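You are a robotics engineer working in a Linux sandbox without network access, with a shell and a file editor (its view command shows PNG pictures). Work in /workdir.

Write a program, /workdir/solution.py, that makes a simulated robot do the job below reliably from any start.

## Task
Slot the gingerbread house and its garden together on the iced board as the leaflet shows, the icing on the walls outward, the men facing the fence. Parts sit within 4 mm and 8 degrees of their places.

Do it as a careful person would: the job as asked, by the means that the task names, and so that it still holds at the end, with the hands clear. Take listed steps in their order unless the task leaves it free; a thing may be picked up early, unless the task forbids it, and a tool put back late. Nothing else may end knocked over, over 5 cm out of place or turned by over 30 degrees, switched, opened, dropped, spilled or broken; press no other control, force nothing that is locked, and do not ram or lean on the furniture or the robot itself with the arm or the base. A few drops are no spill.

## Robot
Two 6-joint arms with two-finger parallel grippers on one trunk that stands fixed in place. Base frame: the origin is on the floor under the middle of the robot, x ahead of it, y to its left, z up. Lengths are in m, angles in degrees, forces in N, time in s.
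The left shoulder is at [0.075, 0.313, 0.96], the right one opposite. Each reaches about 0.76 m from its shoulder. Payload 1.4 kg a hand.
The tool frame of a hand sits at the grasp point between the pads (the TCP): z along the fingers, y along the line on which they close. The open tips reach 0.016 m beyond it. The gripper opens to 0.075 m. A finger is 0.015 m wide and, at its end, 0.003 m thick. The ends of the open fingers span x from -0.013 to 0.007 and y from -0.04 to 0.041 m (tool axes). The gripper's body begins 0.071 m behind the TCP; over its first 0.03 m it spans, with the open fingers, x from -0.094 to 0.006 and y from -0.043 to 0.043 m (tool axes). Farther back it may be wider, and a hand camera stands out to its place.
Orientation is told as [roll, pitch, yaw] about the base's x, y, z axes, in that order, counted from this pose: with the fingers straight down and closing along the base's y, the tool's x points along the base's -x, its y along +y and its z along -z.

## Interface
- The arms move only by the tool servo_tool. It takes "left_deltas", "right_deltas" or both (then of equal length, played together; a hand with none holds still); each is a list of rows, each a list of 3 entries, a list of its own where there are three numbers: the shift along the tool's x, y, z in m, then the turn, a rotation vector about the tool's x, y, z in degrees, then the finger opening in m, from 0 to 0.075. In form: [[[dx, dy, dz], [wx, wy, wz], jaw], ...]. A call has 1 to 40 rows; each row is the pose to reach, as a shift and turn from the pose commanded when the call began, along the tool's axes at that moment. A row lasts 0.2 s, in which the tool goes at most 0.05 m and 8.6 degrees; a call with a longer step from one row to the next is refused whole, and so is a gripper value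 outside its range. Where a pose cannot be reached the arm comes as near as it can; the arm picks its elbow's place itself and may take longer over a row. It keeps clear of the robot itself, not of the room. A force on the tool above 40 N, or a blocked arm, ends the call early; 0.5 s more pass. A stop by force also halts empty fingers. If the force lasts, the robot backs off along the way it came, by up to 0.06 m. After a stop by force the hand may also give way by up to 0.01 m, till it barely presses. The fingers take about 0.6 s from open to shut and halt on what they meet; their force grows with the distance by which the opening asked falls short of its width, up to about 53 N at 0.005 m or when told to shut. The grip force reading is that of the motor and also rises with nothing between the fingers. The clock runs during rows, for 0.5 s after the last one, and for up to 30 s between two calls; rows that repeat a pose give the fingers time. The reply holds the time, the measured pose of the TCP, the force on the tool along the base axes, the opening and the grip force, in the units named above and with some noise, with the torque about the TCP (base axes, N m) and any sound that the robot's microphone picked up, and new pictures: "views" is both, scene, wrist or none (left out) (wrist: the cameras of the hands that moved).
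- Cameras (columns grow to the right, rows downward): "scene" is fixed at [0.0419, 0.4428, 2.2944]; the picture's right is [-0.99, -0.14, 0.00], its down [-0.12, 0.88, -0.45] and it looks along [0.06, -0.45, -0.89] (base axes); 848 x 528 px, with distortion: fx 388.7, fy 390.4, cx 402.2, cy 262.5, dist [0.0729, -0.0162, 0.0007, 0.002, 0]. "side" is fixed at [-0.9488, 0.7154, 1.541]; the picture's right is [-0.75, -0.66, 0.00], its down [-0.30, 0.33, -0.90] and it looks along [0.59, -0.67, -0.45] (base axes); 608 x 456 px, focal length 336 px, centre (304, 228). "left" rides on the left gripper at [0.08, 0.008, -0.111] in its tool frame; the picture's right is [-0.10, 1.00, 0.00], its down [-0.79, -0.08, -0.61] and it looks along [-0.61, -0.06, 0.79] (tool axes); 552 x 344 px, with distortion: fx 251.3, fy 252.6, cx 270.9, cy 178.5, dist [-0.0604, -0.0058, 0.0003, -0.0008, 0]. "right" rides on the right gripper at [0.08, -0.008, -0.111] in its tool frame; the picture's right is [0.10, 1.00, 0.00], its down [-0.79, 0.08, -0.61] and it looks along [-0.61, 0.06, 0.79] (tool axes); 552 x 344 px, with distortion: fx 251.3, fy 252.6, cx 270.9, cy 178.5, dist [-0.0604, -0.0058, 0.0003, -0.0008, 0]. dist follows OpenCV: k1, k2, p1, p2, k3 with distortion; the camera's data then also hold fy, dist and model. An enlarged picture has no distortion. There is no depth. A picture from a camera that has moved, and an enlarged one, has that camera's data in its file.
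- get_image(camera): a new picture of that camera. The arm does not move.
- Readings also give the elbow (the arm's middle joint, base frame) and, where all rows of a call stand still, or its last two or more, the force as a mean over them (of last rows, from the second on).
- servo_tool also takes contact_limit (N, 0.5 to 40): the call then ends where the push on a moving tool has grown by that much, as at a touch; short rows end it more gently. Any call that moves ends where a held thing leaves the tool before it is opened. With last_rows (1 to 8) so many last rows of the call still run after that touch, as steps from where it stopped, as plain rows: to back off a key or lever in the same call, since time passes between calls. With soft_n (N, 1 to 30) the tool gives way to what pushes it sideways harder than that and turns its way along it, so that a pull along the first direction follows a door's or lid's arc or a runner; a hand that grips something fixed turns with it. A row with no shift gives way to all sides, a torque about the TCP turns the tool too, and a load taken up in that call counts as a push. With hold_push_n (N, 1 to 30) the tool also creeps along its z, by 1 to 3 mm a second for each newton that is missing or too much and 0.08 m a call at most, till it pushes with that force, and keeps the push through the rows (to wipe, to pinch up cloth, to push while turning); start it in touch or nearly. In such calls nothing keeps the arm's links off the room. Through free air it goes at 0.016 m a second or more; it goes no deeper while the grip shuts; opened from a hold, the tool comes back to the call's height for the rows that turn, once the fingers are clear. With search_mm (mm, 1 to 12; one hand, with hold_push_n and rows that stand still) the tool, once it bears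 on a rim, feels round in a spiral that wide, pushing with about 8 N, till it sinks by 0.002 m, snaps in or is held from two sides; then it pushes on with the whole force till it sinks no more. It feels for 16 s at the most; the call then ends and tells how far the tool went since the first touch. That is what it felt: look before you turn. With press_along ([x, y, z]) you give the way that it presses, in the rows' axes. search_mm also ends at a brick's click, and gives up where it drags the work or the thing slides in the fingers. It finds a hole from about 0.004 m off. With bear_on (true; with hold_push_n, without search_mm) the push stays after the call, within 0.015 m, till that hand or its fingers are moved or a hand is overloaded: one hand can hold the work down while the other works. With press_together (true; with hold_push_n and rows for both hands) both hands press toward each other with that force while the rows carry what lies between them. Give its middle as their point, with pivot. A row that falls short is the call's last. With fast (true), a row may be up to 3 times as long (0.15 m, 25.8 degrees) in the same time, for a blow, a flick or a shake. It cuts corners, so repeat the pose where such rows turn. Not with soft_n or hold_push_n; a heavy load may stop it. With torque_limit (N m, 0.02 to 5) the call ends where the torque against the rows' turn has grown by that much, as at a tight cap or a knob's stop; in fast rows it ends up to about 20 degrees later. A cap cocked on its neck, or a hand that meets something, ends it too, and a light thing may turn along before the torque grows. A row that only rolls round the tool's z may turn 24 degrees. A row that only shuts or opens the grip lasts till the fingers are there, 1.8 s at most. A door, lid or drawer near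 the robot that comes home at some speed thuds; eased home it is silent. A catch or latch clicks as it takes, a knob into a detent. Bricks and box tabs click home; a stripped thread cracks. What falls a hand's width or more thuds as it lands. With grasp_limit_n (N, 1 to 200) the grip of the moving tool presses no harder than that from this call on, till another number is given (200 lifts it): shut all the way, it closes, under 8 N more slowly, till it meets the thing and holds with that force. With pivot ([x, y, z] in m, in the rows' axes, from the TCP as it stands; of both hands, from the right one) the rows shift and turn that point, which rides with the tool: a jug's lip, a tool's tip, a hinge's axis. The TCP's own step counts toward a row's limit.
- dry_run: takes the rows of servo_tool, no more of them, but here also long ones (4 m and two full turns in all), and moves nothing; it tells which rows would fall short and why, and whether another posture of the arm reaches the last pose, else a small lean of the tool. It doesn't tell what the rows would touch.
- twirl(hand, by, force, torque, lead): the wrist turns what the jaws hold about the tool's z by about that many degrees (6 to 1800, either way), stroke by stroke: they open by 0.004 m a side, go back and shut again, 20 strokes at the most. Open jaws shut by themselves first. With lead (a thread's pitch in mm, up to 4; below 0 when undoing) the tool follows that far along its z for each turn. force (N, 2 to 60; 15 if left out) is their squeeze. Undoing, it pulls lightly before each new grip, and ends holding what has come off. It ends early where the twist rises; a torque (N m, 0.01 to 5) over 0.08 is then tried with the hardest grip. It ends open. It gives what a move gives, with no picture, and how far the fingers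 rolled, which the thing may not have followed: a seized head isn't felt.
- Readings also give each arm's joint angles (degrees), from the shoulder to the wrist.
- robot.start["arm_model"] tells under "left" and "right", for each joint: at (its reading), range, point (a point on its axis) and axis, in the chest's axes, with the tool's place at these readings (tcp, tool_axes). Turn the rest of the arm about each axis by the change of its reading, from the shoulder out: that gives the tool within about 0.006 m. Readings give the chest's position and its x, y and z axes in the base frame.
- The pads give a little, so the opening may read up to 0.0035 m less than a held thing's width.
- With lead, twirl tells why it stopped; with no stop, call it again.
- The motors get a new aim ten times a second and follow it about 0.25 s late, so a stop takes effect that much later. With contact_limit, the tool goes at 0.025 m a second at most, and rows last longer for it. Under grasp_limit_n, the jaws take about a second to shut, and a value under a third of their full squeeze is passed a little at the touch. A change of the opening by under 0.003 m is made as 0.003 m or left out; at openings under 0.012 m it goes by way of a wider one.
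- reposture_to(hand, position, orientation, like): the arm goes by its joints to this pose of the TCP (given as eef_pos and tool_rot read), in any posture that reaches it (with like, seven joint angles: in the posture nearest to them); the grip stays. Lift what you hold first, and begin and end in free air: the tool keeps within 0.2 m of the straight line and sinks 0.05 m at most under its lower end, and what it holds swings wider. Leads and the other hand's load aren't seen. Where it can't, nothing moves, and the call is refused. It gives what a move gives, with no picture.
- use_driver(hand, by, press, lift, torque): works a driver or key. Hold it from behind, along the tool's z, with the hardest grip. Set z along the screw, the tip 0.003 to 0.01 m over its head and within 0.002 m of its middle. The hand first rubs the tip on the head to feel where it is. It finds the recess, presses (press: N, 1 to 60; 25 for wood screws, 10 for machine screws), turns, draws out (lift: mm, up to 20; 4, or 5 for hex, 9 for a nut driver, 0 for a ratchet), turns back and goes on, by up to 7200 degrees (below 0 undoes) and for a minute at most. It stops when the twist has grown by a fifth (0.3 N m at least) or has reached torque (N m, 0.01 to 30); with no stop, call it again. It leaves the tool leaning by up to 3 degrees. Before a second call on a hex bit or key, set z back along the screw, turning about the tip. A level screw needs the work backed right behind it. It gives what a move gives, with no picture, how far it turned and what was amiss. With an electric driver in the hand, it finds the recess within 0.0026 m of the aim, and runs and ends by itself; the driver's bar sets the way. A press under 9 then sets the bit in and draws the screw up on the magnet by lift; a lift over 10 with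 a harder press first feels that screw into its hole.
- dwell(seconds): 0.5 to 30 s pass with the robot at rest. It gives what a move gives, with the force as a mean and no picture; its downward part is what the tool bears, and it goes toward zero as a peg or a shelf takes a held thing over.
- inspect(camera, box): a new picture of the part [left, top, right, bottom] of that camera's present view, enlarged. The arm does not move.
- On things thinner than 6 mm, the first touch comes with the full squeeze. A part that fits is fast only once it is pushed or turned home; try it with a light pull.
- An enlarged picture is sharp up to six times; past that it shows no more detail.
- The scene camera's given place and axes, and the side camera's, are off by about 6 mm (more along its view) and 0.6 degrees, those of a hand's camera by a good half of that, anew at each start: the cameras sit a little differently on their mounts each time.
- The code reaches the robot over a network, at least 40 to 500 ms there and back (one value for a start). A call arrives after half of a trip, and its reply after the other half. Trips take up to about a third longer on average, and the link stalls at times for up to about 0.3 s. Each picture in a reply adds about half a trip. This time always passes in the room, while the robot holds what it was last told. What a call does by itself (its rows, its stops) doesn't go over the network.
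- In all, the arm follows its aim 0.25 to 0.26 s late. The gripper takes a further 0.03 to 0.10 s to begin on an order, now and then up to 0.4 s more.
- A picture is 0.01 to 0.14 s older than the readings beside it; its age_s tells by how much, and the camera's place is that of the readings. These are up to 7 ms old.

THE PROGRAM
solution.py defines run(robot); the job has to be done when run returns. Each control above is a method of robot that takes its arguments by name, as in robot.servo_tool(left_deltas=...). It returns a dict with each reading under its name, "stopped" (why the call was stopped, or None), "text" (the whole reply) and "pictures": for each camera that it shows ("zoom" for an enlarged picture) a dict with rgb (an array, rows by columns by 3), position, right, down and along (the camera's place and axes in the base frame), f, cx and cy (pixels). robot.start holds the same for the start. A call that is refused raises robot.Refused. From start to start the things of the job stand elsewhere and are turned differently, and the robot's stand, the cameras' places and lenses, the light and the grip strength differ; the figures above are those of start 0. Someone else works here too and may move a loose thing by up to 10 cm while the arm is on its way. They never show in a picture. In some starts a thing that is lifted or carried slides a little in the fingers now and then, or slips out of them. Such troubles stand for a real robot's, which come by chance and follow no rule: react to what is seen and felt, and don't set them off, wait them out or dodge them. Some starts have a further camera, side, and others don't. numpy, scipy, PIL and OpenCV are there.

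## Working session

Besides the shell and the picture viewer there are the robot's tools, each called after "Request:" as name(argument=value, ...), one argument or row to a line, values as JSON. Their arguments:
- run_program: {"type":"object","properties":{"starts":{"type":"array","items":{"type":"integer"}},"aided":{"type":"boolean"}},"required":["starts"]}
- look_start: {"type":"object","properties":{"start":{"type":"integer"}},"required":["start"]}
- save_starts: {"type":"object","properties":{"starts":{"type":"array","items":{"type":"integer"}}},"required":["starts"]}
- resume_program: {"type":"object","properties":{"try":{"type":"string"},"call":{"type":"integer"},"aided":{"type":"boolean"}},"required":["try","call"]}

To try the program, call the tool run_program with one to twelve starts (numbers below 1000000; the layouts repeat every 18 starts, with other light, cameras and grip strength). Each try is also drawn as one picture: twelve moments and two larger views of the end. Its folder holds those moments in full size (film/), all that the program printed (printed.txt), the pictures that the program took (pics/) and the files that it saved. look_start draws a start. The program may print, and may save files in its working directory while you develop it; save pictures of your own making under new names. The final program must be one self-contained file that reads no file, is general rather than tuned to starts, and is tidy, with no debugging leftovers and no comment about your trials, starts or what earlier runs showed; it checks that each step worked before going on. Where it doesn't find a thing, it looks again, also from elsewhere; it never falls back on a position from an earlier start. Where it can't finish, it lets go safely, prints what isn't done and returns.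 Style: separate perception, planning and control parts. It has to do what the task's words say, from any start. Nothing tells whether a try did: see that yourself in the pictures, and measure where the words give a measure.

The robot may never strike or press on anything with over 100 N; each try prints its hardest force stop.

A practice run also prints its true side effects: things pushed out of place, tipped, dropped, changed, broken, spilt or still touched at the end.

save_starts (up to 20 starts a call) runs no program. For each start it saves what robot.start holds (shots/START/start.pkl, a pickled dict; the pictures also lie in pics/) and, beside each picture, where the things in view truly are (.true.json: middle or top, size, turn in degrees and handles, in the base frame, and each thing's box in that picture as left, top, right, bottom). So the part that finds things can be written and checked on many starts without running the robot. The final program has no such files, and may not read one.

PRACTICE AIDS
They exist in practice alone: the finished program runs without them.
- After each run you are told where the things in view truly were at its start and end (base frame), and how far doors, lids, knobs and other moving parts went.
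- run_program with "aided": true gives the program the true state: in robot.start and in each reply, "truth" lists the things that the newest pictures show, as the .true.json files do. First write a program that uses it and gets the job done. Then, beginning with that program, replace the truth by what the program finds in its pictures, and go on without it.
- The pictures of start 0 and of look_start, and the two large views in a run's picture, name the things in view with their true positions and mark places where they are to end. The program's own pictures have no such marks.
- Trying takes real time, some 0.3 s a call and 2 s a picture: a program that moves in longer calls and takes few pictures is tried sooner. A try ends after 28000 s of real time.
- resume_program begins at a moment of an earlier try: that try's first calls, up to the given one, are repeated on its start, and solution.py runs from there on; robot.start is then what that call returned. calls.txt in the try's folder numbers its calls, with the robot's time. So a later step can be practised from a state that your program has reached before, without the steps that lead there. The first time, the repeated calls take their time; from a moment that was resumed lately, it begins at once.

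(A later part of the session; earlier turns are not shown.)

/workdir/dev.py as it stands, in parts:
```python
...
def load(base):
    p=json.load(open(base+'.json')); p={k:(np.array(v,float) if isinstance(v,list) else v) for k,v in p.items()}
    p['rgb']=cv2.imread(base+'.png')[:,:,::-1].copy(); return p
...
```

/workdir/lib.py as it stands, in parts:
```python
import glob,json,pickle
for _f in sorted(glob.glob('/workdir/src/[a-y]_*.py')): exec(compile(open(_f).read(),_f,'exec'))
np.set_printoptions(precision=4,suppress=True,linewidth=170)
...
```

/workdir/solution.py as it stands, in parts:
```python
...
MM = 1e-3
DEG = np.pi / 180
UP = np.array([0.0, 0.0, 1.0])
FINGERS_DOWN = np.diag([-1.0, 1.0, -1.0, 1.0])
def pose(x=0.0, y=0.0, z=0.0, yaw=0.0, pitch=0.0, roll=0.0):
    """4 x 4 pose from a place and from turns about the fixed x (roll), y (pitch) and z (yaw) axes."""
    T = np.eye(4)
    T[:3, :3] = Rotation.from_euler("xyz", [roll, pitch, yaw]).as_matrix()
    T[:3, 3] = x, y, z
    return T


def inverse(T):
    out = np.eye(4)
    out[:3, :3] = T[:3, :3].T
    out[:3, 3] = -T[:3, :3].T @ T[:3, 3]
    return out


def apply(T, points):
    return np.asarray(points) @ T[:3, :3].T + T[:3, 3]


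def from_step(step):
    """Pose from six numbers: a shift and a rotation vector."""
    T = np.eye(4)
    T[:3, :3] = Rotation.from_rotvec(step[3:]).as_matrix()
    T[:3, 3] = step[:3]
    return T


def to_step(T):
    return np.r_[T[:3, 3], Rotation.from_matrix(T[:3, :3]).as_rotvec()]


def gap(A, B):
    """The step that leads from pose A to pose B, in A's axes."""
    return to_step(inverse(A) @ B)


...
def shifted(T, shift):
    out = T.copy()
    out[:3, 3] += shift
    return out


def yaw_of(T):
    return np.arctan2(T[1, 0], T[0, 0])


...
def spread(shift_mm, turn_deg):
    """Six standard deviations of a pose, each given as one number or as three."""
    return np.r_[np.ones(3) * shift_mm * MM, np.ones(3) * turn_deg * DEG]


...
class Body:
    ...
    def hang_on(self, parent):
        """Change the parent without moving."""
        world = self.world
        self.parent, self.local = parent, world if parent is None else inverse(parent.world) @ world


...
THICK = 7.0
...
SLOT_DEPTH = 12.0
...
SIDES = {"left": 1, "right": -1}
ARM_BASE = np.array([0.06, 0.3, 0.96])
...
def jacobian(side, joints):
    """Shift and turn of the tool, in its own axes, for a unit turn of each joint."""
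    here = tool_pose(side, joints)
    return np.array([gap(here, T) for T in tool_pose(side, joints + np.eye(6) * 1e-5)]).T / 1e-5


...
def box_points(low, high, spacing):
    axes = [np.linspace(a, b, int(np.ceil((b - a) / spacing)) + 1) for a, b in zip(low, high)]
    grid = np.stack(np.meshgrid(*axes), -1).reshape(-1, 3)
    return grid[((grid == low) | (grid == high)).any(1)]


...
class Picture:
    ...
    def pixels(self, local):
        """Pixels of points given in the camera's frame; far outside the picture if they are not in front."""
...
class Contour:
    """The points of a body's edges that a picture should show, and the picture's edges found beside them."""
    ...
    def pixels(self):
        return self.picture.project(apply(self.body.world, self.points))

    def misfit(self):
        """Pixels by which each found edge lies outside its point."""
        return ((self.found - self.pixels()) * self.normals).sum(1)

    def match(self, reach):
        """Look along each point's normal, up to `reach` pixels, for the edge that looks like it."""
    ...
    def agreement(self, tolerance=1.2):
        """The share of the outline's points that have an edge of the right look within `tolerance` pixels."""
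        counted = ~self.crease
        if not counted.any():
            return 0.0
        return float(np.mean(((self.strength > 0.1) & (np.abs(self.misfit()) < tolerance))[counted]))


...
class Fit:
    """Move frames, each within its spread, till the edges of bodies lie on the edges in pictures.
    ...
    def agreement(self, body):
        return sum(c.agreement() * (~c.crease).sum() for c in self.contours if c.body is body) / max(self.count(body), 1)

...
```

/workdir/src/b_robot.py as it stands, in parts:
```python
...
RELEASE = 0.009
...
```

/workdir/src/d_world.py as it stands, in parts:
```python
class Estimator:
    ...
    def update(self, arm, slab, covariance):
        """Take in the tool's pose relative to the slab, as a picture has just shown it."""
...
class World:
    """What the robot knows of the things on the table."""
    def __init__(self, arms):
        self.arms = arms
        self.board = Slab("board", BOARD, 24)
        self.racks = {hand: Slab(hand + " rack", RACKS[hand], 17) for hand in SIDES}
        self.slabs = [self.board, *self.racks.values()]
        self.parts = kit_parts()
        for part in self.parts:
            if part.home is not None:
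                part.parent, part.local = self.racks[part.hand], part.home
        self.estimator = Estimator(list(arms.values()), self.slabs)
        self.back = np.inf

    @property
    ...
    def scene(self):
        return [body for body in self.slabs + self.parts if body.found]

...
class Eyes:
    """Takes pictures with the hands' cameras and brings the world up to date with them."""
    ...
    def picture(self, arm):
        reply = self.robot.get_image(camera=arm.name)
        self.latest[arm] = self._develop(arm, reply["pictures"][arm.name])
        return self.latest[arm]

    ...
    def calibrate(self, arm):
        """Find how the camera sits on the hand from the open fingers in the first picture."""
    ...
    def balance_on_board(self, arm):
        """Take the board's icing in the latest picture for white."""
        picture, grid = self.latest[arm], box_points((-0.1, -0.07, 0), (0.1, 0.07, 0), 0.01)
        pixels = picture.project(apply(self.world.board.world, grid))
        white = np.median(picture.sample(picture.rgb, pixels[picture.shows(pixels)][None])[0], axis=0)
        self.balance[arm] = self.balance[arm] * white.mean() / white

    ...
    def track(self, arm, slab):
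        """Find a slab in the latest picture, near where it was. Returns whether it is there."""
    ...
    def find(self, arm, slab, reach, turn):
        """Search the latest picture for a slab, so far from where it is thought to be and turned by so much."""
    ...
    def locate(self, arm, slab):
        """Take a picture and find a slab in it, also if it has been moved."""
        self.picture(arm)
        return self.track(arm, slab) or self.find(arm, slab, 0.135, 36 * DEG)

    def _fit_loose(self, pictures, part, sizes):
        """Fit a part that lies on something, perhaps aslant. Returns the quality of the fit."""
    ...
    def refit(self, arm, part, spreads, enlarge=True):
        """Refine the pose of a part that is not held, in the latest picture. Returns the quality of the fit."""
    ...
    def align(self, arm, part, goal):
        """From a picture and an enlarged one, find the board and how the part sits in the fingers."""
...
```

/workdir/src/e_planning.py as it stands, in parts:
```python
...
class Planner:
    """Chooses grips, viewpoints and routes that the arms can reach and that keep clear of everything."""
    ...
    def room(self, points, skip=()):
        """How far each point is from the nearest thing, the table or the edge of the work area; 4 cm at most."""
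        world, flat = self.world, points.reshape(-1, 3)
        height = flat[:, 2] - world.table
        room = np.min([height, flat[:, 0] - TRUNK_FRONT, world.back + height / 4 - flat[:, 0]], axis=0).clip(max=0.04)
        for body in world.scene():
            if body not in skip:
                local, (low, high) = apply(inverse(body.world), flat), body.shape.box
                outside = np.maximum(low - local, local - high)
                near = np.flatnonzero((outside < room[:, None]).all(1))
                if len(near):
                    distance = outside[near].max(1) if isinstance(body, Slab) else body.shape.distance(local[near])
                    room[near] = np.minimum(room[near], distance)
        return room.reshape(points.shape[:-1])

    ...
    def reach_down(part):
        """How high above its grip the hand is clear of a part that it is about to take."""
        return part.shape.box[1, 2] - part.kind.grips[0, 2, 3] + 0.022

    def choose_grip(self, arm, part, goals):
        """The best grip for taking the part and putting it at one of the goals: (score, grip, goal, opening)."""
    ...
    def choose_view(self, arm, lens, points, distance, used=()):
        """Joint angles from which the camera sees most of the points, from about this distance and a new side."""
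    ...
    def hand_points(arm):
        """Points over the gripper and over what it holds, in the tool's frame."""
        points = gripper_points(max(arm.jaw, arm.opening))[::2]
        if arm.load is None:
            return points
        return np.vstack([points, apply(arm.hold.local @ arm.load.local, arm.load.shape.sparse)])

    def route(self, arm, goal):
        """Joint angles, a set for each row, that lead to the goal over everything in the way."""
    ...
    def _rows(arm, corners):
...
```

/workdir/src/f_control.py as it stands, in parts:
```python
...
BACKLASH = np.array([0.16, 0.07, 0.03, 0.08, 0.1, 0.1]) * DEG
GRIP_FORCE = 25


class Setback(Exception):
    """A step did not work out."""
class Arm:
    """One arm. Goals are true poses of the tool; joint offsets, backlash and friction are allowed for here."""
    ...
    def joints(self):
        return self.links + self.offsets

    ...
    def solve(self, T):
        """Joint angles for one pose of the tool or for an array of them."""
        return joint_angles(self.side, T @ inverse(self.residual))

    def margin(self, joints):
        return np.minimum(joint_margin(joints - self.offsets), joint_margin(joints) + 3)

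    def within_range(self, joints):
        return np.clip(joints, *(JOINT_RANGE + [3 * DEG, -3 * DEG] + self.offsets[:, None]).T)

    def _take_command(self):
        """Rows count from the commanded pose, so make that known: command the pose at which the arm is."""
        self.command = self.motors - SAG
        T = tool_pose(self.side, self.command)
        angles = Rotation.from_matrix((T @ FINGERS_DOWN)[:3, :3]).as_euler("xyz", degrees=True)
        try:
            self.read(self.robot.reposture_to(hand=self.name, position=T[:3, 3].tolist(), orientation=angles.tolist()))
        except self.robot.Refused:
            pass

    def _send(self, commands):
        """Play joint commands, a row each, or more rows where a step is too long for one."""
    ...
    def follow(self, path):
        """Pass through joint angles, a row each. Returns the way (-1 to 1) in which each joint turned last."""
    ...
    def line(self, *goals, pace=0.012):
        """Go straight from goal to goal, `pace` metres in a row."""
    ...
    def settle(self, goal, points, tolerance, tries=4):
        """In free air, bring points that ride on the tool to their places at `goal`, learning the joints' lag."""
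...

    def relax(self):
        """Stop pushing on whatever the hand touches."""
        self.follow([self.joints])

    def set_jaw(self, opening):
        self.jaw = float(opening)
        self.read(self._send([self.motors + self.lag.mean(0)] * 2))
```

```bash
cd /workdir && python - <<'E'
s=open('src/f_control.py').read()
s=s.replace('''GRIP_FORCE = 25
''','''STIFFNESS = np.array([80, 80, 80, 10, 10, 10])
GRIP_FORCE = 25
''')
s=s.replace('''    def _take_command(self):''','''    def give(self, point, direction):
        """Metres by which a point that rides on the tool gives way to a newton along a direction."""
        T = self.tool.world
        torques = jacobian(self.side, self.joints).T @ np.r_[direction @ T[:3, :3],
                                                            np.cross(point - T[:3, 3], direction) @ T[:3, :3]]
        return float(torques @ (torques / STIFFNESS))

    def _take_command(self):''')
open('src/f_control.py','w').write(s)
s=open('src/e_planning.py').read()
s=s.replace("room = np.min([height, flat","room = np.min([height - world.unseen, flat")
open('src/e_planning.py','w').write(s)
s=open('src/d_world.py').read()
s=s.replace("        self.back = np.inf\n","        self.back, self.unseen = 0.62, 0.15\n")
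open('src/d_world.py','w').write(s)
E
cat > src/g_job.py <<'E'


# ======================================================================================
# The job
# ======================================================================================

class Builder:
    def __init__(self, robot):
        self.arms = {name: Arm(robot, name) for name in SIDES}
        self.world = World(self.arms)
        self.eyes, self.planner = Eyes(robot, self.world), Planner(self.world)
        self.working = None

    # ---- moving about ----

    def travel(self, arm, joints):
        """Take an arm to joint angles, once the other arm is out of its way."""
        if self.working not in (None, arm):
            self.park(self.working)
        self.working = arm
        arm.follow(self.planner.route(arm, arm.within_range(joints)))

    def park(self, arm):
        arm.follow(self.planner.route(arm, arm.solve(pose(0.3, 0.4 * arm.side, ARM_BASE[2]) @ FINGERS_DOWN)))
        self.working = None

    def look_for(self, arm, points, distance, found, tries=4):
        """Look at points from one side after another, till `found()` is true of the picture."""
        used = []
        for _ in range(tries):
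            self.travel(arm, self.planner.choose_view(arm, self.eyes.latest[arm], points, distance, used))
            used.append(arm.camera.world[:3, 3])
            self.eyes.picture(arm)
            if found():
                return True
        return False

    # ---- finding things ----

    def find_slab(self, arm, slab, reach, turn):
        eyes, points = self.eyes, apply(slab.world, slab.shape.sparse)
        if not self.look_for(arm, points, 0.36, lambda: (slab.found and eyes.track(arm, slab))
                             or eyes.find(arm, slab, reach, turn)):
            raise Setback(f"the {slab.name} is nowhere to be seen")

    def find_loose(self, part):
        """Find a roof or the ridge stick, on or about its rack or in front of the board."""
        arm, world, eyes = self.arms[part.hand], self.world, self.eyes
        rack = world.racks[part.hand]
        front = apply(rack.world, np.array([45 * arm.side, -170, 0]) * MM)
        between = np.mean([apply(each.world, np.array([0, -190, 0]) * MM) for each in world.racks.values()], axis=0)
        for centre, slab in ((front, rack), (between, world.board)):
            def found():
                eyes.track(arm, slab)
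                return eyes.find_loose(arm, part, centre, 0.19)
            if eyes.find_loose(arm, part, centre, 0.19) or self.look_for(
                    arm, centre + box_points((-0.12, -0.15, 0), (0.12, 0.15, 0), 0.04), 0.34, found, 2):
                return
        raise Setback(f"the {part.name} is nowhere to be seen")

    def survey(self):
        world, eyes, board = self.world, self.eyes, self.world.board
        board.local = pose(0.43, 0, world.table + board.height)
        for arm in self.arms.values():
            eyes.calibrate(arm)
            if eyes.find(arm, board, *((0.06, 12 * DEG) if board.found else (0.18, np.pi))):
                eyes.balance_on_board(arm)
        for hand, arm in self.arms.items():
            self.find_slab(arm, board, 0.18, np.pi)
            eyes.balance_on_board(arm)
            rack = world.racks[hand]
            rack.local = pose(0.53, 0.35 * arm.side, world.table + rack.height, -90 * DEG)
            self.find_slab(arm, rack, 0.15, 36 * DEG)
            for part in world.parts:
                if part.hand == hand and part.home is None:
                    self.find_loose(part)
        world.unseen = 0
        world.back = 0.075 + max(apply(slab.world, slab.shape.sparse)[:, 0].max() for slab in world.slabs)

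    # ---- one part ----

    def goals(self, part):
        return self.world.board.world @ part.goal @ part.kind.turns

    def pick(self, arm, part):
        """Take a part out of its rack or off what it lies on. Returns which of its goals the grip suits."""
        eyes, kind = self.eyes, part.kind
        choice = self.planner.choose_grip(arm, part, self.goals(part))
        if choice is None:
            raise Setback("no grip reaches it")
        _, grip, goal, opening = choice
        goal = inverse(self.world.board.world) @ goal
        above = self.planner.reach_down(part)
        arm.jaw = max(opening, 0.04)
        self.travel(arm, arm.solve(shifted(part.world @ grip, UP * (above + 0.02))))
        if not eyes.locate(arm, part.parent or self.world.racks[part.hand]) and part.home is not None:
            raise Setback("its rack is not to be seen")
        loose = spread(np.array([6, 6, 3]), np.array([3, 3, 6]))
        standing = spread(np.array([0.7, 0.5, 0.5]), np.array([1.5, 0.5, 0.7]))
        if eyes.refit(arm, part, loose if part.home is None else standing, part.home is None) < 0.4:
            raise Setback("it is not where it was")
        target, tips = part.world @ grip, np.array([[0, 0, 0.01]])
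        arm.set_jaw(opening)
        arm.line(shifted(target, UP * above))
        arm.settle(shifted(target, UP * above), tips, 0.002, 2)
        arm.line(shifted(target, UP * 0.004), pace=0.008)
        arm.settle(target, tips, 0.0012, 3)
        arm.set_jaw(0)
        if abs(arm.opening + 0.001 - kind.width) > 0.003:
            raise Setback(f"the fingers shut to {arm.opening / MM:.0f} mm")
        off = gap(target, arm.tool.world) * [1, 0, 1, 0, 1, 0]
        arm.load, arm.hold.local = part, np.eye(4)
        part.parent, part.local = arm.hold, inverse(grip @ from_step(off))
        here = arm.tool.world
        arm.line(shifted(here, UP * 0.018), pace=0.005)
        arm.line(shifted(here, UP * 0.045))
        return goal

    def insert(self, arm, part, goal):
        """Bring a held part to its place on the board, and work it home."""
        kind, board = part.kind, self.world.board

        def at(height, x=0.0, y=0.0, lean=0.0):
            return board.world @ goal @ pose(x, y, height, roll=lean) @ inverse(arm.hold.local @ part.local)

        def height():
            return gap(board.world @ goal, part.world)[2]

        self.travel(arm, arm.solve(at(kind.rise + 0.012)))
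        if not self.eyes.align(arm, part, board.world @ goal):
            raise Setback("it is not to be seen over the board")
        for attempt in range(5):
            foot = apply(arm.hold.local @ part.local, box_points(part.shape.box[0], part.shape.box[1] * [1, 1, 0], 1))
            if attempt == 0:
                arm.line(at(kind.rise))
                arm.settle(at(kind.rise), foot, 0.001, 3)
            place = board.world @ goal
            give = [arm.give(part.world[:3, 3], place[:3, k]) for k in range(3)]
            lean = 8 * DEG if kind.entry == SLOT_DEPTH * MM and kind.width == THICK * MM else 0
            if lean:
                hand = self.planner.hand_points(arm)
                way = max((-1, 1), key=lambda s: min(
                    arm.margin(arm.solve(at(kind.entry, lean=1.5 * s * lean))),
                    1e3 * self.planner.room(apply(at(kind.entry, lean=1.5 * s * lean), hand), [part, board]).min()))
                start = at(kind.entry + 0.004, 0, way * 0.0025, way * lean)
            else:
                start = at(kind.entry + 0.004)
            arm.line(start, pace=0.008)
            arm.settle(start, foot, 0.0009, 3)
            if attempt or lean or kind.rise > 0.03:
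                self.eyes.align(arm, part, board.world @ goal)
                start = at(kind.entry + 0.004, 0, way * 0.0025, way * lean) if lean else at(kind.entry + 0.004)
                arm.settle(start, foot, 0.0009, 3)
            press = 1.5 * give[2]
            if lean:
                low = kind.entry - press
                arm.line(at(low, 0, way * 0.0025, way * lean), at(low - 0.002, 0, -way * 1.3 * give[1], way * lean),
                         pace=0.003)
                if height() > kind.entry - 0.002:
                    arm.line(at(kind.entry + 0.006, 0, 0, way * lean))
                    continue
                arm.line(at(height() - press, 0, -way * 0.3 * give[1]), at(-press), pace=0.004)
            force = 0
            while height() > 0.0015 and force < 2.2:
                before = height()
                low = max(before - 0.012, 0) - press if force == 0 else before - press - 0.002
                ring = [at(low, force * give[0] * np.cos(a), force * give[1] * np.sin(a))
                        for a in np.arange(8) * np.pi / 4] if force else []
                arm.line(at(low), *ring, at(low), pace=0.004)
                force = 0 if height() < before - 0.003 else force + 0.7
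            if height() < 0.003:
                return
            arm.line(at(kind.entry + 0.006), pace=0.005)
        raise Setback("it does not go in")

    def let_go(self, arm, part):
        arm.relax()
        arm.set_jaw(part.kind.width + RELEASE)
        part.hang_on(self.world.board)
        arm.load = None
        out = part.world[:3, 2]
        arm.line(shifted(arm.tool.world, out * self.planner.reach_down(part)), pace=0.008)

    def check(self, arm, part, goal):
        """Whether a picture shows the part in its place."""
        part.local = goal
        arm.jaw = 0.05
        arm.line(shifted(arm.tool.world, UP * 0.025))
        if not self.eyes.locate(arm, self.world.board):
            return False
        quality = self.eyes.refit(arm, part, spread(1.5, 2), False)
        off = gap(goal, part.local)
        part.fitted = quality > 0.5 and np.linalg.norm(off[:3]) < 0.0035 and np.linalg.norm(off[3:]) < 7 * DEG
        return part.fitted

    def fit(self, part):
        arm = self.arms[part.hand]
        goal = self.pick(arm, part)
        self.insert(arm, part, goal)
        self.let_go(arm, part)
        self.check(arm, part, goal)

    def build(self):
        self.survey()
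        for part in self.world.parts:
            self.fit(part)
        self.park(self.working)


def run(robot):
    Builder(robot).build()
E
cat > exp/trace.py <<'E'


# ---------- development tracing (not part of the final file) ----------
import time, traceback, pickle, os
np.set_printoptions(precision=1, suppress=True, linewidth=200)
LOG = open('log.txt', 'w', buffering=1); DEV = dict(t=0, n=0, B=None, goal=None, calls=0, depth=0)
def log(*a): print('%5.0f' % DEV['t'], ' ' * DEV['depth'], *a, file=LOG)
def mmdeg(s): return '[%s]' % ' '.join('%.1f' % v for v in np.r_[s[:3] / MM, s[3:] / DEG])
def overlay(pic, contours, name, k=2):
    im = cv2.resize(np.clip(pic.rgb, 0, 255).astype('u1'), None, fx=k, fy=k, interpolation=cv2.INTER_CUBIC)
    for c in contours:
        if c.picture is pic and len(c.points):
            for p, m, s, cr in zip(c.pixels(), c.misfit(), c.strength, c.crease):
                col = ((0, 200, 255) if cr else (0, 255, 0)) if s > 0.1 and abs(m) < 1.2 else (255, 0, 255)
                cv2.circle(im, (int((p[0] * k - .5) * 16), int((p[1] * k - .5) * 16)), 16, col, -1, cv2.LINE_AA, 4)
    os.makedirs('o', exist_ok=True); cv2.imwrite('o_%s.jpg' % name, im[:, :, ::-1], [1, 85])
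def traced(cls, name, after=None, before=None):
    f = getattr(cls, name)
    def g(self, *a, **k):
        names = ' '.join(x.name for x in a if hasattr(x, 'name'))
        if before: log('>', name, names); before(self, *a)
        t = time.process_time(); DEV['depth'] += 1
        try: r = f(self, *a, **k)
        finally: DEV['depth'] -= 1
        if after:
            s = after(self, r, *a)
            if s is not None: log(name, names, s, '(%.1fs)' % (time.process_time() - t) if time.process_time() - t > .6 else '')
        return r
    setattr(cls, name, g)
_fit_init = Fit.__init__
def fit_init(self, pictures, *a, **k): _fit_init(self, pictures, *a, **k); DEV['fit'] = self; self.pictures = pictures
Fit.__init__ = fit_init
def shot(arm, tag, extra=()):
    DEV['n'] += 1; B = DEV['B']; pic = B.eyes.latest[arm]; scene = B.world.scene(); cs = [Contour(pic, b, scene) for b in scene]
    for c in cs: c.match(3)
    overlay(pic, cs, '%03d_%s' % (DEV['n'], tag))
    for p in DEV['fit'].pictures[1:]: overlay(p, DEV['fit'].contours, '%03d_%s_z' % (DEV['n'], tag))
    return '#%d' % DEV['n']
def err(arm):
    if arm.load is None or DEV['goal'] is None: return None
    return mmdeg(gap(DEV['B'].world.board.world @ DEV['goal'], arm.load.world))
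def slabs(s): return '%.3f %.3f %.1f' % (*s.world[:2, 3], yaw_of(s.world) / DEG)
_read = Arm.read
def read(self, reply): _read(self, reply); DEV['t'] = reply['time_s']; DEV['calls'] += 1; DEV['reply'] = reply
Arm.read = read
traced(Eyes, '_fit_slab', lambda s, r, *a: DEV.setdefault('q', []).append('%.2f' % r[0]))
traced(Eyes, '_fit_loose', lambda s, r, *a: DEV.setdefault('q', []).append('%.2f' % r))
def quals(): return ','.join(DEV.pop('q', []))
traced(Eyes, 'track', lambda s, r, arm, slab: '%s %s %s res %s' % (r, quals(), slabs(slab), mmdeg(to_step(arm.residual))) + ('' if r else shot(arm, 'track')))
traced(Eyes, 'find', lambda s, r, arm, slab, *a: '%s %s %s %s %s' % (r, quals(), slabs(slab), arm.offsets / DEG, shot(arm, 'find')))
traced(Eyes, 'find_loose', lambda s, r, arm, part, *a: '%s %s %s z%.3f %s' % (r, quals(), slabs(part), part.world[2, 3], shot(arm, 'loose')))
traced(Eyes, 'refit', lambda s, r, arm, part, *a: '%.2f %s %s' % (r, mmdeg(gap(DEV['fit'].expected[part], part.local)), shot(arm, 'refit')))
traced(Eyes, 'align', lambda s, r, arm, part, *a: '%s %.2f hold %s err %s %s' % (r, DEV['fit'].agreement(part), mmdeg(to_step(arm.hold.local)), err(arm), shot(arm, 'align')))
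traced(Arm, 'line', lambda s, r, *a: err(s))
traced(Arm, 'set_jaw', lambda s, r, *a: '%.1f' % (s.opening / MM))
traced(Planner, 'choose_grip', lambda s, r, *a: r and 'score %.1f lean %.0f open %.0f' % (r[0], np.arcsin(r[1][2, 0]) / DEG, r[3] / MM))
traced(Planner, 'route', lambda s, r, *a: '%d rows' % len(r))
traced(Builder, 'insert', lambda s, r, *a: DEV.update(goal=None), lambda s, arm, part, goal: DEV.update(goal=goal))
traced(Builder, 'fit', lambda s, r, part: 'fitted=%s' % part.fitted, lambda s, part: None)
def run(robot):
    B = DEV['B'] = Builder(robot); t0 = time.time()
    try: main(B)
    except Exception: log(traceback.format_exc()); print(traceback.format_exc()[-600:])
    print('t %.0f calls %d real %.0f cpu %.0f' % (DEV['t'], DEV['calls'], time.time() - t0, time.process_time()), 'not fitted:', [p.name for p in B.world.parts if not p.fitted])
def main(B): B.build()
E
cat > exp.sh <<'E'
#!/bin/bash
# usage: exp.sh [file.py]  -> solution.py = src/[a-y] + tracing + file (may redefine main(B))
cat src/[a-y]_*.py exp/trace.py $1 > solution.py
E
./exp.sh
cat > /tmp/t.py <<'E'
import sys; sys.path.insert(0,'/workdir')
import os,pickle; os.makedirs('/tmp/w',exist_ok=True); os.chdir('/tmp/w')
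exec(open('/workdir/solution.py').read())
class R:
    start=pickle.load(open('/workdir/shots/14/start.pkl','rb'))
    class Refused(Exception): pass
    def reposture_to(s,**k): print(k); raise R.Refused()
run(R())
E
python /tmp/t.py; cat /tmp/w/log.txt | head -8
```

```text
{'hand': 'left', 'position': [0.30264911303748804, 0.14374267341762728, 0.9632326137411703], 'orientation': [-0.03246326755539093, -0.7466892511145156, -0.5985589014432052]}
Traceback (most recent call last):
  File "<string>", line 1601, in run
  File "<string>", line 1604, in main
  File "<string>", line 1532, in build
  File "<string>", line 1397, in survey
  File "<string>", line 1370, in find_slab
  File "<string>", line 1359, in look_for
  File "<string>", line 1349, in travel
  File "<string>", line 1296, in follow
  File "<string>", line 1280, in _send
AttributeError: 'R' object has no attribute 'servo_tool'

t 0 calls 2 real 4 cpu 5 not fitted: ['door gable', 'window gable', 'left wall', 'right wall', 'door', 'left roof', 'right roof', 'ridge stick', 'short tree', 'tall tree', 'left man', 'right man', 'left fence', 'right fence', 'left post', 'right post']
    0  find left board True 0.92,0.12,0.10,0.15 0.347 -0.033 -88.6 [-0.2  0.8  1.   1.8 -1.4  0.1] #1 (2.0s)
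    0  find right board True 0.93,0.93,0.93,0.93 0.385 -0.023 -80.3 [ 0.2 -0.  -0.3 -2.6  2.1 -0.2] #2 (1.0s)
    0  route left 9 rows 
    0  Traceback (most recent call last):
  File "<string>", line 1601, in run
  File "<string>", line 1604, in main
  File "<string>", line 1532, in build
  File "<string>", line 1397, in survey
```

Request:
run_program(
  starts=[14],
)

```text
start 14: the program ran to its end; ended at 56 s after 24 calls; force stops 0; side effects: house front is still touched; picture: runs/015_start14/film.png
truly, at the start (base frame, m): iced cake board middle [0.376, -0.021, 0.752], turned -82.0 degrees; door gable middle [0.464, 0.325, 0.807], turned -90.0 degrees; window gable middle [0.464, -0.365, 0.807], turned -90.0 degrees; gingerbread wall middle [0.404, 0.325, 0.781], turned -90.0 degrees; gingerbread wall middle [0.404, -0.365, 0.781], turned -90.0 degrees; gingerbread door middle [0.349, 0.255, 0.774], turned -90.0 degrees; short tree biscuit middle [0.464, 0.21, 0.779], turned -90.0 degrees; tall tree biscuit middle [0.464, -0.25, 0.788], turned -90.0 degrees; gingerbread man middle [0.404, 0.21, 0.784], turned -90.0 degrees; gingerbread man middle [0.404, -0.25, 0.784], turned -90.0 degrees; gingerbread fence middle [0.349, 0.34, 0.768], turned -90.0 degrees; gingerbread fence middle [0.349, -0.38, 0.768], turned -90.0 degrees; short peppermint stick middle [0.349, 0.19, 0.775], turned -90.0 degrees; short peppermint stick middle [0.349, -0.23, 0.775], turned -90.0 degrees; gingerbread roof middle [0.274, 0.325, 0.769], turned -90.0 degrees; gingerbread roof middle [0.245, -0.411, 0.769], turned 136.0 degrees
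truly, at the end (base frame, m): iced cake board middle [0.376, -0.021, 0.752], turned -82.0 degrees; door gable middle [0.464, 0.325, 0.807], turned -90.0 degrees; window gable middle [0.464, -0.365, 0.807], turned -90.0 degrees; gingerbread wall middle [0.404, 0.325, 0.781], turned -90.0 degrees; gingerbread wall middle [0.404, -0.365, 0.781], turned -90.0 degrees; gingerbread door middle [0.349, 0.255, 0.774], turned -90.0 degrees; short tree biscuit middle [0.464, 0.21, 0.779], turned -90.0 degrees; tall tree biscuit middle [0.464, -0.25, 0.788], turned -90.0 degrees; gingerbread man middle [0.404, 0.21, 0.784], turned -90.0 degrees; gingerbread man middle [0.404, -0.25, 0.784], turned -90.0 degrees; gingerbread fence middle [0.349, 0.34, 0.768], turned -90.0 degrees; gingerbread fence middle [0.349, -0.38, 0.768], turned -90.0 degrees; short peppermint stick middle [0.349, 0.19, 0.775], turned -90.0 degrees; short peppermint stick middle [0.349, -0.23, 0.775], turned -90.0 degrees; gingerbread roof middle [0.274, 0.325, 0.769], turned -90.0 degrees; gingerbread roof middle [0.245, -0.411, 0.769], turned 136.0 degrees
 (most recent call last):
  File "solution.py", line 1601, in run
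    try: main(B)
         ~~~~^^^
  File "solution.py", line 1604, in main
    def main(B): B.build()
                 ~~~~~~~^^
  File "solution.py", line 1534, in build
    self.fit(part)
    ~~~~~~~~^^^^^^
  File "solution.py", line 1562, in g
    try: r = f(self, *a, **k)
             ~^^^^^^^^^^^^^^^
  File "solution.py", line 1526, in fit
    goal = self.pick(arm, part)
  File "solution.py", line 1438, in pick
    raise Setback(f"the fingers shut to {arm.opening / MM:.0f} mm")
<run_path>.Setback: the fingers shut to 16 mm

t 56 calls 20 real 63 cpu 20 not fitted: ['door gable', 'window gable', 'left wall', 'right wall', 'door', 'left roof', 'right roof', 'ridge stick', 'short tree', 'tall tree', 'left man', 'right man', 'left fence', 'right fence', 'left post', 'right post']
```

```bash
cd /workdir
head -24 runs/015_start14/log.txt | cut -c1-220; tail -4 runs/015_start14/calls.txt | cut -c1-400; cat > sh.py <<'E'
import sys,glob,cv2,numpy as np
run=sorted(glob.glob('/workdir/runs/%s*'%sys.argv[1]))[0]; fs=[]
for n in sys.argv[2:]:
    fs+=sorted(glob.glob(run+'/o_%03d_*.jpg'%int(n))) if n.isdigit() else sorted(glob.glob(run+'/'+n))
cols=1 if len(fs)==1 else 2 if len(fs)<=4 else 3; w={1:1104,2:800,3:552}[cols]
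ims=[cv2.resize(cv2.imread(f),(w,int(w*.623)),interpolation=cv2.INTER_AREA) for f in fs]
for i,f in zip(ims,fs): cv2.putText(i,f.split('/')[-1][:-4],(4,16),0,.5,(0,255,255),1)
while len(ims)%cols: ims.append(ims[0]*0)
cv2.imwrite('/workdir/v/a.png',np.vstack([np.hstack(ims[r:r+cols]) for r in range(0,len(ims),cols)]))
E
python sh.py 015 3 4 5 6 7 8 9 10 11
```

```text
    0  find left board True 0.92,0.12,0.10,0.15 0.347 -0.033 -88.6 [-0.2  0.8  1.   1.8 -1.4  0.1] #1 (1.9s)
    0  find right board True 0.93,0.93,0.93,0.93 0.385 -0.023 -80.3 [ 0.2 -0.  -0.3 -2.6  2.1 -0.2] #2 (1.1s)
    0  route left 9 rows 
    7  track left board True 0.06,0.88 0.384 -0.018 -81.3 res [-0.6 0.4 -0.2 0.1 0.2 -0.0] 
    7  route left 9 rows 
   10  find left left rack True 0.88,0.12,0.06,0.18 0.453 0.333 -88.0 [-2.8  0.9 -0.1  2.8 -2.1  5.3] #3 (1.4s)
   10  find_loose left left roof True 0.44,0.65,0.00,0.11,0.23,0.22,0.26,0.17 0.263 0.327 -87.8 z0.755 #4 (3.7s)
   10  route left 14 rows 
   19  route right 4 rows 
   21  track right board True 0.94 0.383 -0.018 -80.3 res [0.2 -0.3 0.5 0.1 -0.0 0.0] 
   21  route right 15 rows 
   25  find right right rack True 0.85,0.20,0.09,0.27 0.477 -0.362 -88.2 [ 1.2 -0.4  0.4 -2.8  2.1  1.2] #5 (1.5s)
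   25  find_loose right right roof False 0.07,0.37,0.46,0.31,0.31,0.25,0.37,0.31 0.000 0.000 0.0 z0.000 #6 (3.3s)
   25  route right 8 rows 
   33  track right right rack True 0.88 0.478 -0.359 -88.3 res [-0.6 0.4 -0.6 -0.0 0.1 0.1] 
   33  find_loose right right roof True 0.76,0.43,0.23,0.69,0.00,0.00,0.29,0.12 0.260 -0.409 137.4 z0.758 #7 (3.1s)
   33  find_loose right ridge stick True 0.70,0.53,0.47,0.54 0.230 -0.280 160.8 z0.760 #8 (1.6s)
   33  > fit door gable
   33   choose_grip left door gable score 13.5 lean -10 open 31 
   33   route right 17 rows 
   42   route left 15 rows 
   46   track left left rack True 0.90 0.448 0.336 -87.6 res [0.4 0.3 -0.4 0.2 -0.3 -0.1] 
   46   refit left door gable 0.80 [0.1 -0.1 0.0 -0.0 0.1 -0.0] #9 
   48   set_jaw  31.0 
21 52.6 s servo_tool
22 53.6 s servo_tool
23 54.6 s servo_tool
24 55.6 s servo_tool
```

View /workdir/v/a.png

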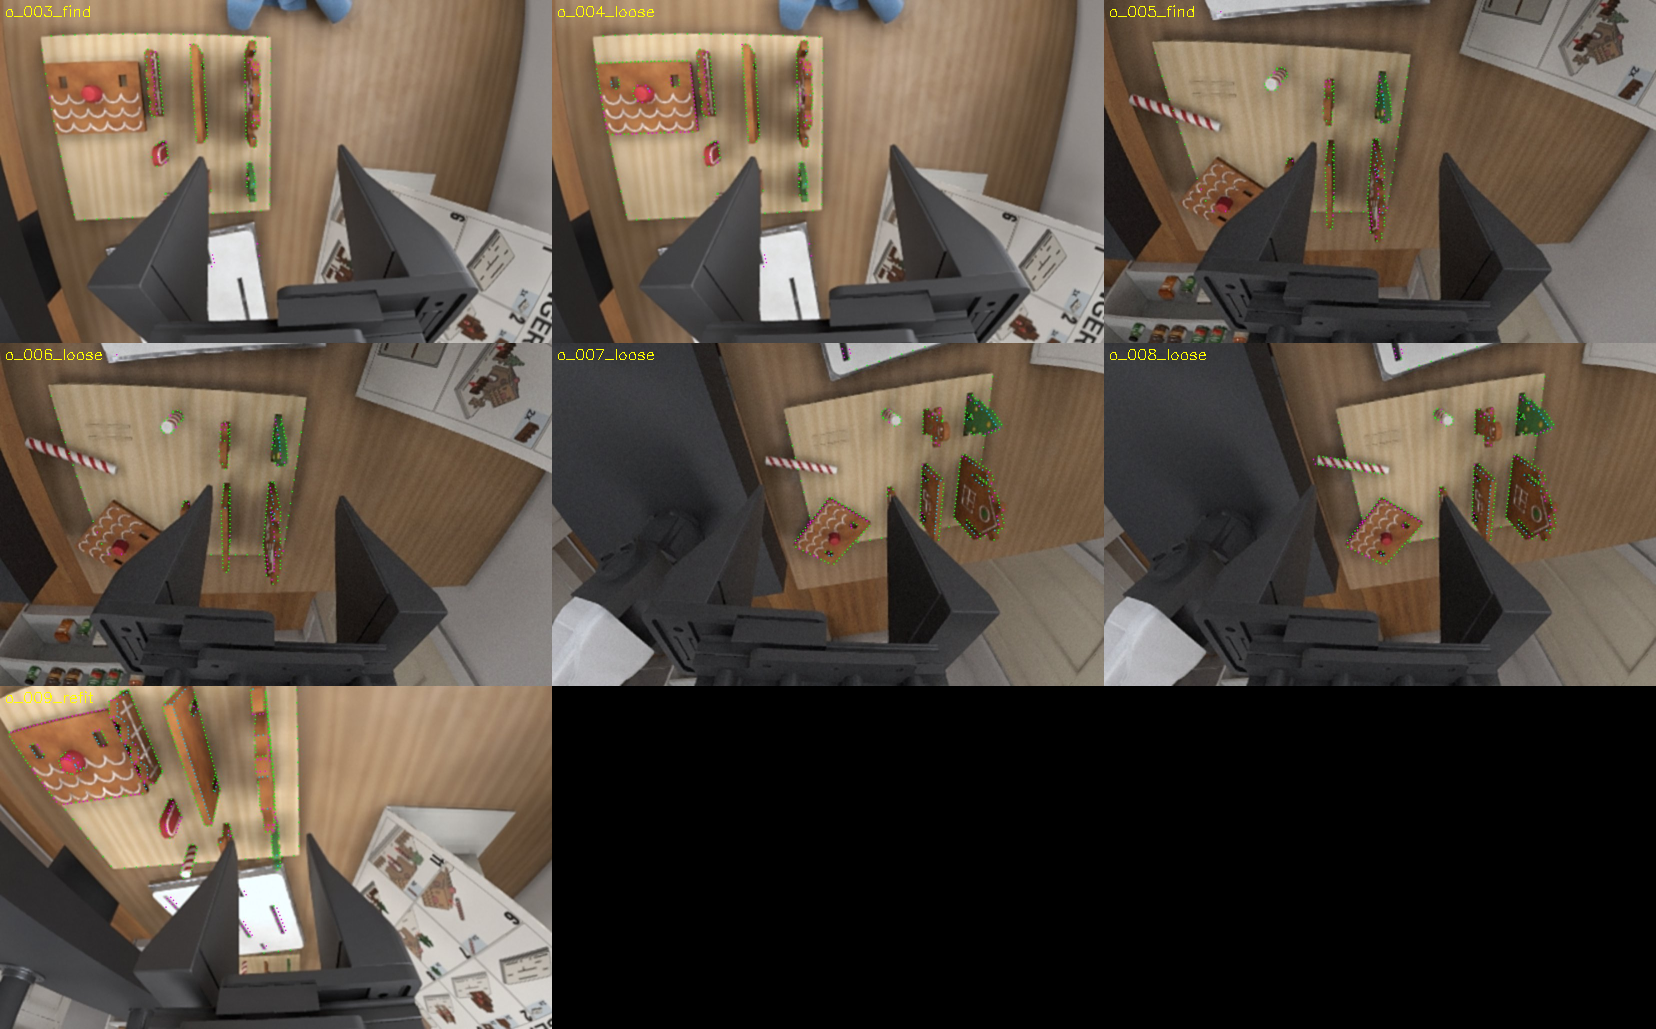

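```bash
cd /workdir && python - <<'E'
s=open('src/f_control.py').read()
s=s.replace('''        self.jaw = float(opening)
        self.read(self._send([self.motors + self.lag.mean(0)] * 2))
''','''        """Stand still, pushing on nothing, and open or shut the fingers."""
        self.read(self._send([self.motors + self.lag.mean(0)]))
        self.jaw = float(opening)
        for _ in range(4):
            before = self.opening
            self.read(self._send([self.command]))
            if abs(self.opening - opening) < 0.002 or abs(self.opening - before) < 0.0005:
                break
''')
s=s.replace('''    def relax(self):
        """Stop pushing on whatever the hand touches."""
        self.follow([self.joints])

''','')
open('src/f_control.py','w').write(s)
s=open('src/g_job.py').read()
s=s.replace("        arm.relax()\n","")
s=s.replace('''        if eyes.refit(arm, part, loose if''','''        if part.home is None:
            eyes._fit_loose([eyes.latest[arm]], part, (6, 3))
        if eyes.refit(arm, part, loose if''')
open('src/g_job.py','w').write(s)
s=open('exp/trace.py').read()
s=s.replace("print(traceback.format_exc()[-600:])","print(traceback.format_exc()[-200:])")
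open('exp/trace.py','w').write(s)
E
./exp.sh
```

```text
(no output)
```

Request:
run_program(
  starts=[14],
)

```text
start 14: the program ran to its end; ended at 126 s after 88 calls; force stops 0; side effects: house front is still touched; picture: runs/016_start14/film.png
truly, at the start (base frame, m): iced cake board middle [0.376, -0.021, 0.752], turned -82.0 degrees; door gable middle [0.464, 0.325, 0.807], turned -90.0 degrees; window gable middle [0.464, -0.365, 0.807], turned -90.0 degrees; gingerbread wall middle [0.404, 0.325, 0.781], turned -90.0 degrees; gingerbread wall middle [0.404, -0.365, 0.781], turned -90.0 degrees; gingerbread door middle [0.349, 0.255, 0.774], turned -90.0 degrees; short tree biscuit middle [0.464, 0.21, 0.779], turned -90.0 degrees; tall tree biscuit middle [0.464, -0.25, 0.788], turned -90.0 degrees; gingerbread man middle [0.404, 0.21, 0.784], turned -90.0 degrees; gingerbread man middle [0.404, -0.25, 0.784], turned -90.0 degrees; gingerbread fence middle [0.349, 0.34, 0.768], turned -90.0 degrees; gingerbread fence middle [0.349, -0.38, 0.768], turned -90.0 degrees; short peppermint stick middle [0.349, 0.19, 0.775], turned -90.0 degrees; short peppermint stick middle [0.349, -0.23, 0.775], turned -90.0 degrees; gingerbread roof middle [0.274, 0.325, 0.769], turned -90.0 degrees; gingerbread roof middle [0.245, -0.411, 0.769], turned 136.0 degrees
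truly, at the end (base frame, m): iced cake board middle [0.376, -0.021, 0.752], turned -82.0 degrees; door gable middle [0.374, -0.019, 0.831], turned -82.0 degrees; window gable middle [0.464, -0.365, 0.807], turned -90.0 degrees; gingerbread wall middle [0.404, 0.325, 0.781], turned -90.0 degrees; gingerbread wall middle [0.404, -0.365, 0.781], turned -90.0 degrees; gingerbread door middle [0.349, 0.255, 0.774], turned -90.0 degrees; short tree biscuit middle [0.464, 0.21, 0.779], turned -90.0 degrees; tall tree biscuit middle [0.464, -0.25, 0.788], turned -90.0 degrees; gingerbread man middle [0.404, 0.21, 0.784], turned -90.0 degrees; gingerbread man middle [0.404, -0.25, 0.784], turned -90.0 degrees; gingerbread fence middle [0.349, 0.34, 0.768], turned -90.0 degrees; gingerbread fence middle [0.349, -0.38, 0.768], turned -90.0 degrees; short peppermint stick middle [0.349, 0.19, 0.775], turned -90.0 degrees; short peppermint stick middle [0.349, -0.23, 0.775], turned -90.0 degrees; gingerbread roof middle [0.274, 0.325, 0.769], turned -90.0 degrees; gingerbread roof middle [0.245, -0.411, 0.769], turned 136.0 degrees
y", line 1565, in g
    try: r = f(self, *a, **k)
             ~^^^^^^^^^^^^^^^
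  File "solution.py", line 1506, in insert
    raise Setback("it does not go in")
<run_path>.Setback: it does not go in

t 126 calls 71 real 194 cpu 24 not fitted: ['door gable', 'window gable', 'left wall', 'right wall', 'door', 'left roof', 'right roof', 'ridge stick', 'short tree', 'tall tree', 'left man', 'right man', 'left fence', 'right fence', 'left post', 'right post']
```

```bash
cd /workdir && sed -n '24,62p' runs/016_start14/log.txt | cut -c1-180; python sh.py 016 10 11 12
```

```text
   45   route left 15 rows 
   49   track left left rack True 0.89 0.448 0.336 -87.7 res [0.4 0.3 -0.7 0.2 -0.3 -0.1] 
   49   refit left door gable 0.76 [0.1 -0.0 0.0 0.0 0.0 -0.0] #10 
   51   set_jaw  31.0 
   60   set_jaw  5.1 
   63   > insert left door gable
   63    route left 21 rows 
   68     track left board True 0.94 0.381 -0.018 -80.4 res [0.6 -0.1 1.6 0.4 0.3 0.1] 
   68    align left door gable True 0.82 hold [-0.0 0.6 -0.5 0.8 -2.2 0.3] err [0.3 -6.5 24.0 -1.1 -0.6 -0.8] #11 
   69    line  [-0.4 -0.1 21.2 0.1 -0.1 -0.1] 
   70    line  [-1.3 -1.5 20.5 -0.2 0.1 -0.1] 
   71    line  [-0.4 -1.0 22.0 -0.1 0.1 -0.0] 
   72    line  [-0.0 -0.7 22.3 -0.1 0.0 -0.0] 
   74    line  [-3.5 -1.4 11.5 7.3 0.7 -0.1] 
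   75    line  [-3.2 -0.5 11.8 7.5 0.7 -0.1] 
   76    line  [-1.1 1.0 13.6 7.7 0.4 -0.0] 
   77    line  [4.4 4.4 16.2 8.3 -0.6 0.1] 
   77     track left board True 0.93 0.381 -0.019 -80.4 res [1.1 0.2 1.6 0.3 0.1 0.0] 
   77    align left door gable True 0.89 hold [0.1 1.0 -0.7 1.3 -3.6 0.0] err [6.1 4.1 15.7 7.7 -2.3 0.1] #12 
   78    line  [1.4 2.6 14.6 8.0 -0.1 -0.0] 
   79    line  [-2.8 1.7 15.3 7.9 0.5 -0.0] 
   80    line  [1.2 2.1 17.0 8.0 -0.2 -0.0] 
   83    line  [2.4 -4.5 11.4 9.9 -0.6 0.4] 
   84    line  [1.6 0.3 18.8 8.1 -0.6 0.1] 
   86    line  [0.3 1.9 16.1 7.9 -0.0 0.0] 
   86     track left board True 0.93 0.381 -0.019 -80.4 res [0.9 0.6 0.9 0.1 0.2 0.1] 
   86    align left door gable True 0.79 hold [0.4 1.0 -1.3 0.6 -4.0 -0.2] err [0.4 3.9 17.4 8.7 -0.4 0.2] #13 
   87    line  [2.4 2.0 16.9 8.1 -0.4 0.1] 
   88    line  [-3.3 0.5 14.4 7.6 0.6 -0.1] 
   89    line  [-2.8 1.9 15.5 7.9 0.5 -0.1] 
   92    line  [4.2 -2.1 10.3 10.2 -1.0 0.2] 
   93    line  [3.1 3.7 19.1 8.4 -0.7 0.3] 
   94    line  [2.1 2.8 17.5 8.0 -0.4 -0.0] 
   95    line  [-1.0 3.5 15.9 8.2 0.2 0.0] 
   96    line  [3.7 3.8 17.5 8.3 -0.8 0.0] 
   97    line  [4.2 4.1 19.1 8.2 -0.7 0.0] 
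   97     track left board True 0.93 0.382 -0.020 -80.4 res [0.7 -0.2 0.7 0.1 0.1 0.0] 
   97    align left door gable True 0.79 hold [0.5 1.1 -1.5 0.6 -4.4 -0.2] err [4.5 3.6 19.3 8.2 -1.0 0.1] #14 
   98    line  [0.1 4.8 16.3 8.4 -0.1 0.1] 
```

View /workdir/v/a.png

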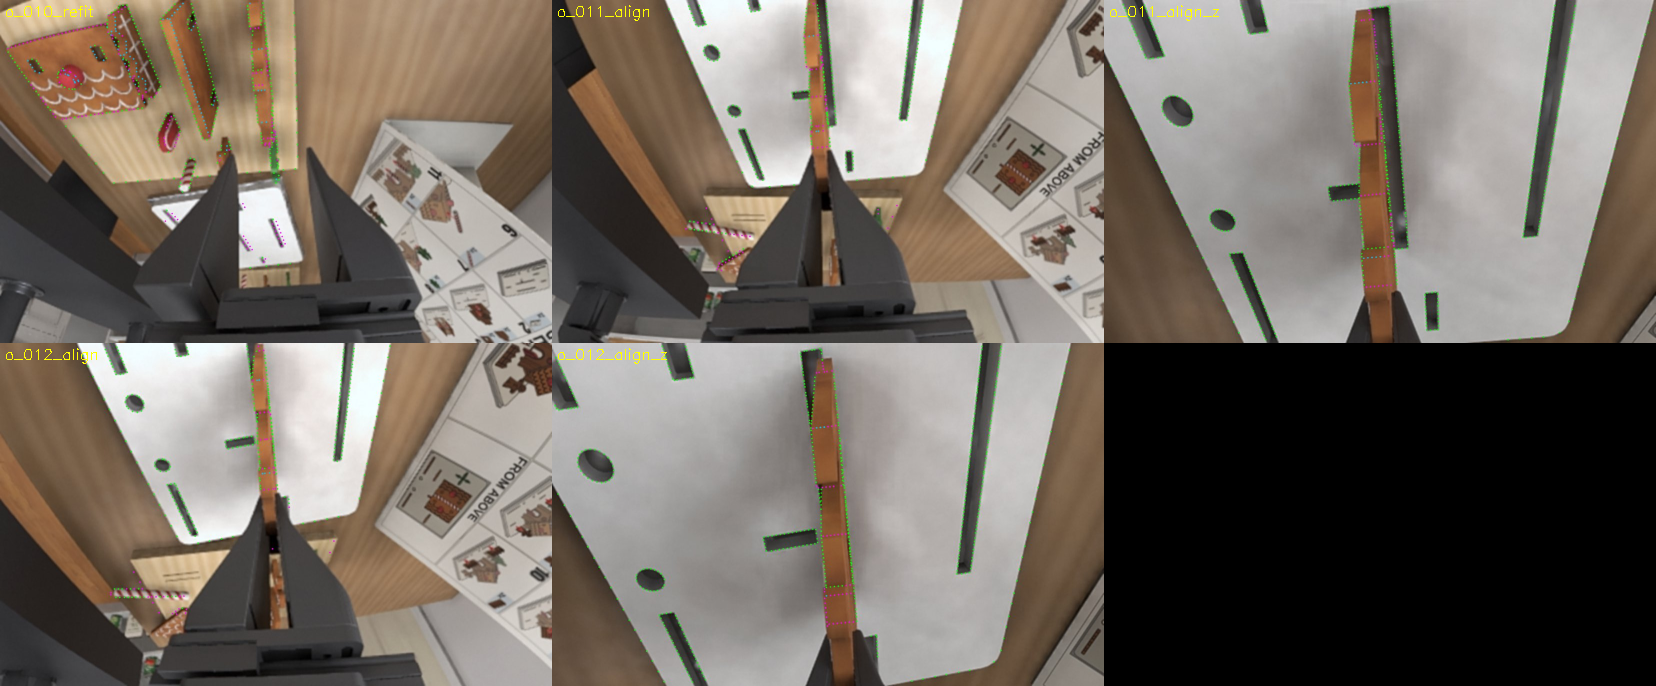

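```bash
cd /workdir && cat >> exp/trace.py <<'E'
JL = []
_follow = Arm.follow
def follow(self, path):
    m0 = self.motors.copy(); j0 = self.joints.copy(); way = _follow(self, path)
    JL.append(dict(t=DEV['t'], h=self.name, m0=m0, m=self.motors.copy(), c=self.command.copy(), way=way, want=path[-1] - j0, miss=self.joints - path[-1], n=len(path), load=self.load is not None, lag=self.lag.copy()))
    pickle.dump(JL, open('joints.pkl', 'wb')); return way
Arm.follow = follow
E
cat > exp/e3.py <<'E'
def main(B):
    rng = np.random.default_rng(0)
    for h, arm in B.arms.items():
        s = arm.side
        for T in (pose(.40, .05 * s, .92, -80 * DEG * s) @ pose(pitch=-10 * DEG) @ FINGERS_DOWN, pose(.30, .3 * s, .92, 0) @ FINGERS_DOWN):
            arm.follow(B.planner._rows(arm, [arm.joints, arm.solve(T)]))
            for k in range(22):
                big = k % 11 == 0
                arm.line(T @ from_step(rng.normal(0, 1, 6) * (spread(10, 5) if big else spread(2, 0.4))))
                if k % 11 == 5: arm.read(arm._send([arm.command] * 5)); JL[-1]['later'] = arm.motors.copy()
E
./exp.sh exp/e3.py
```

```text
(no output)
```

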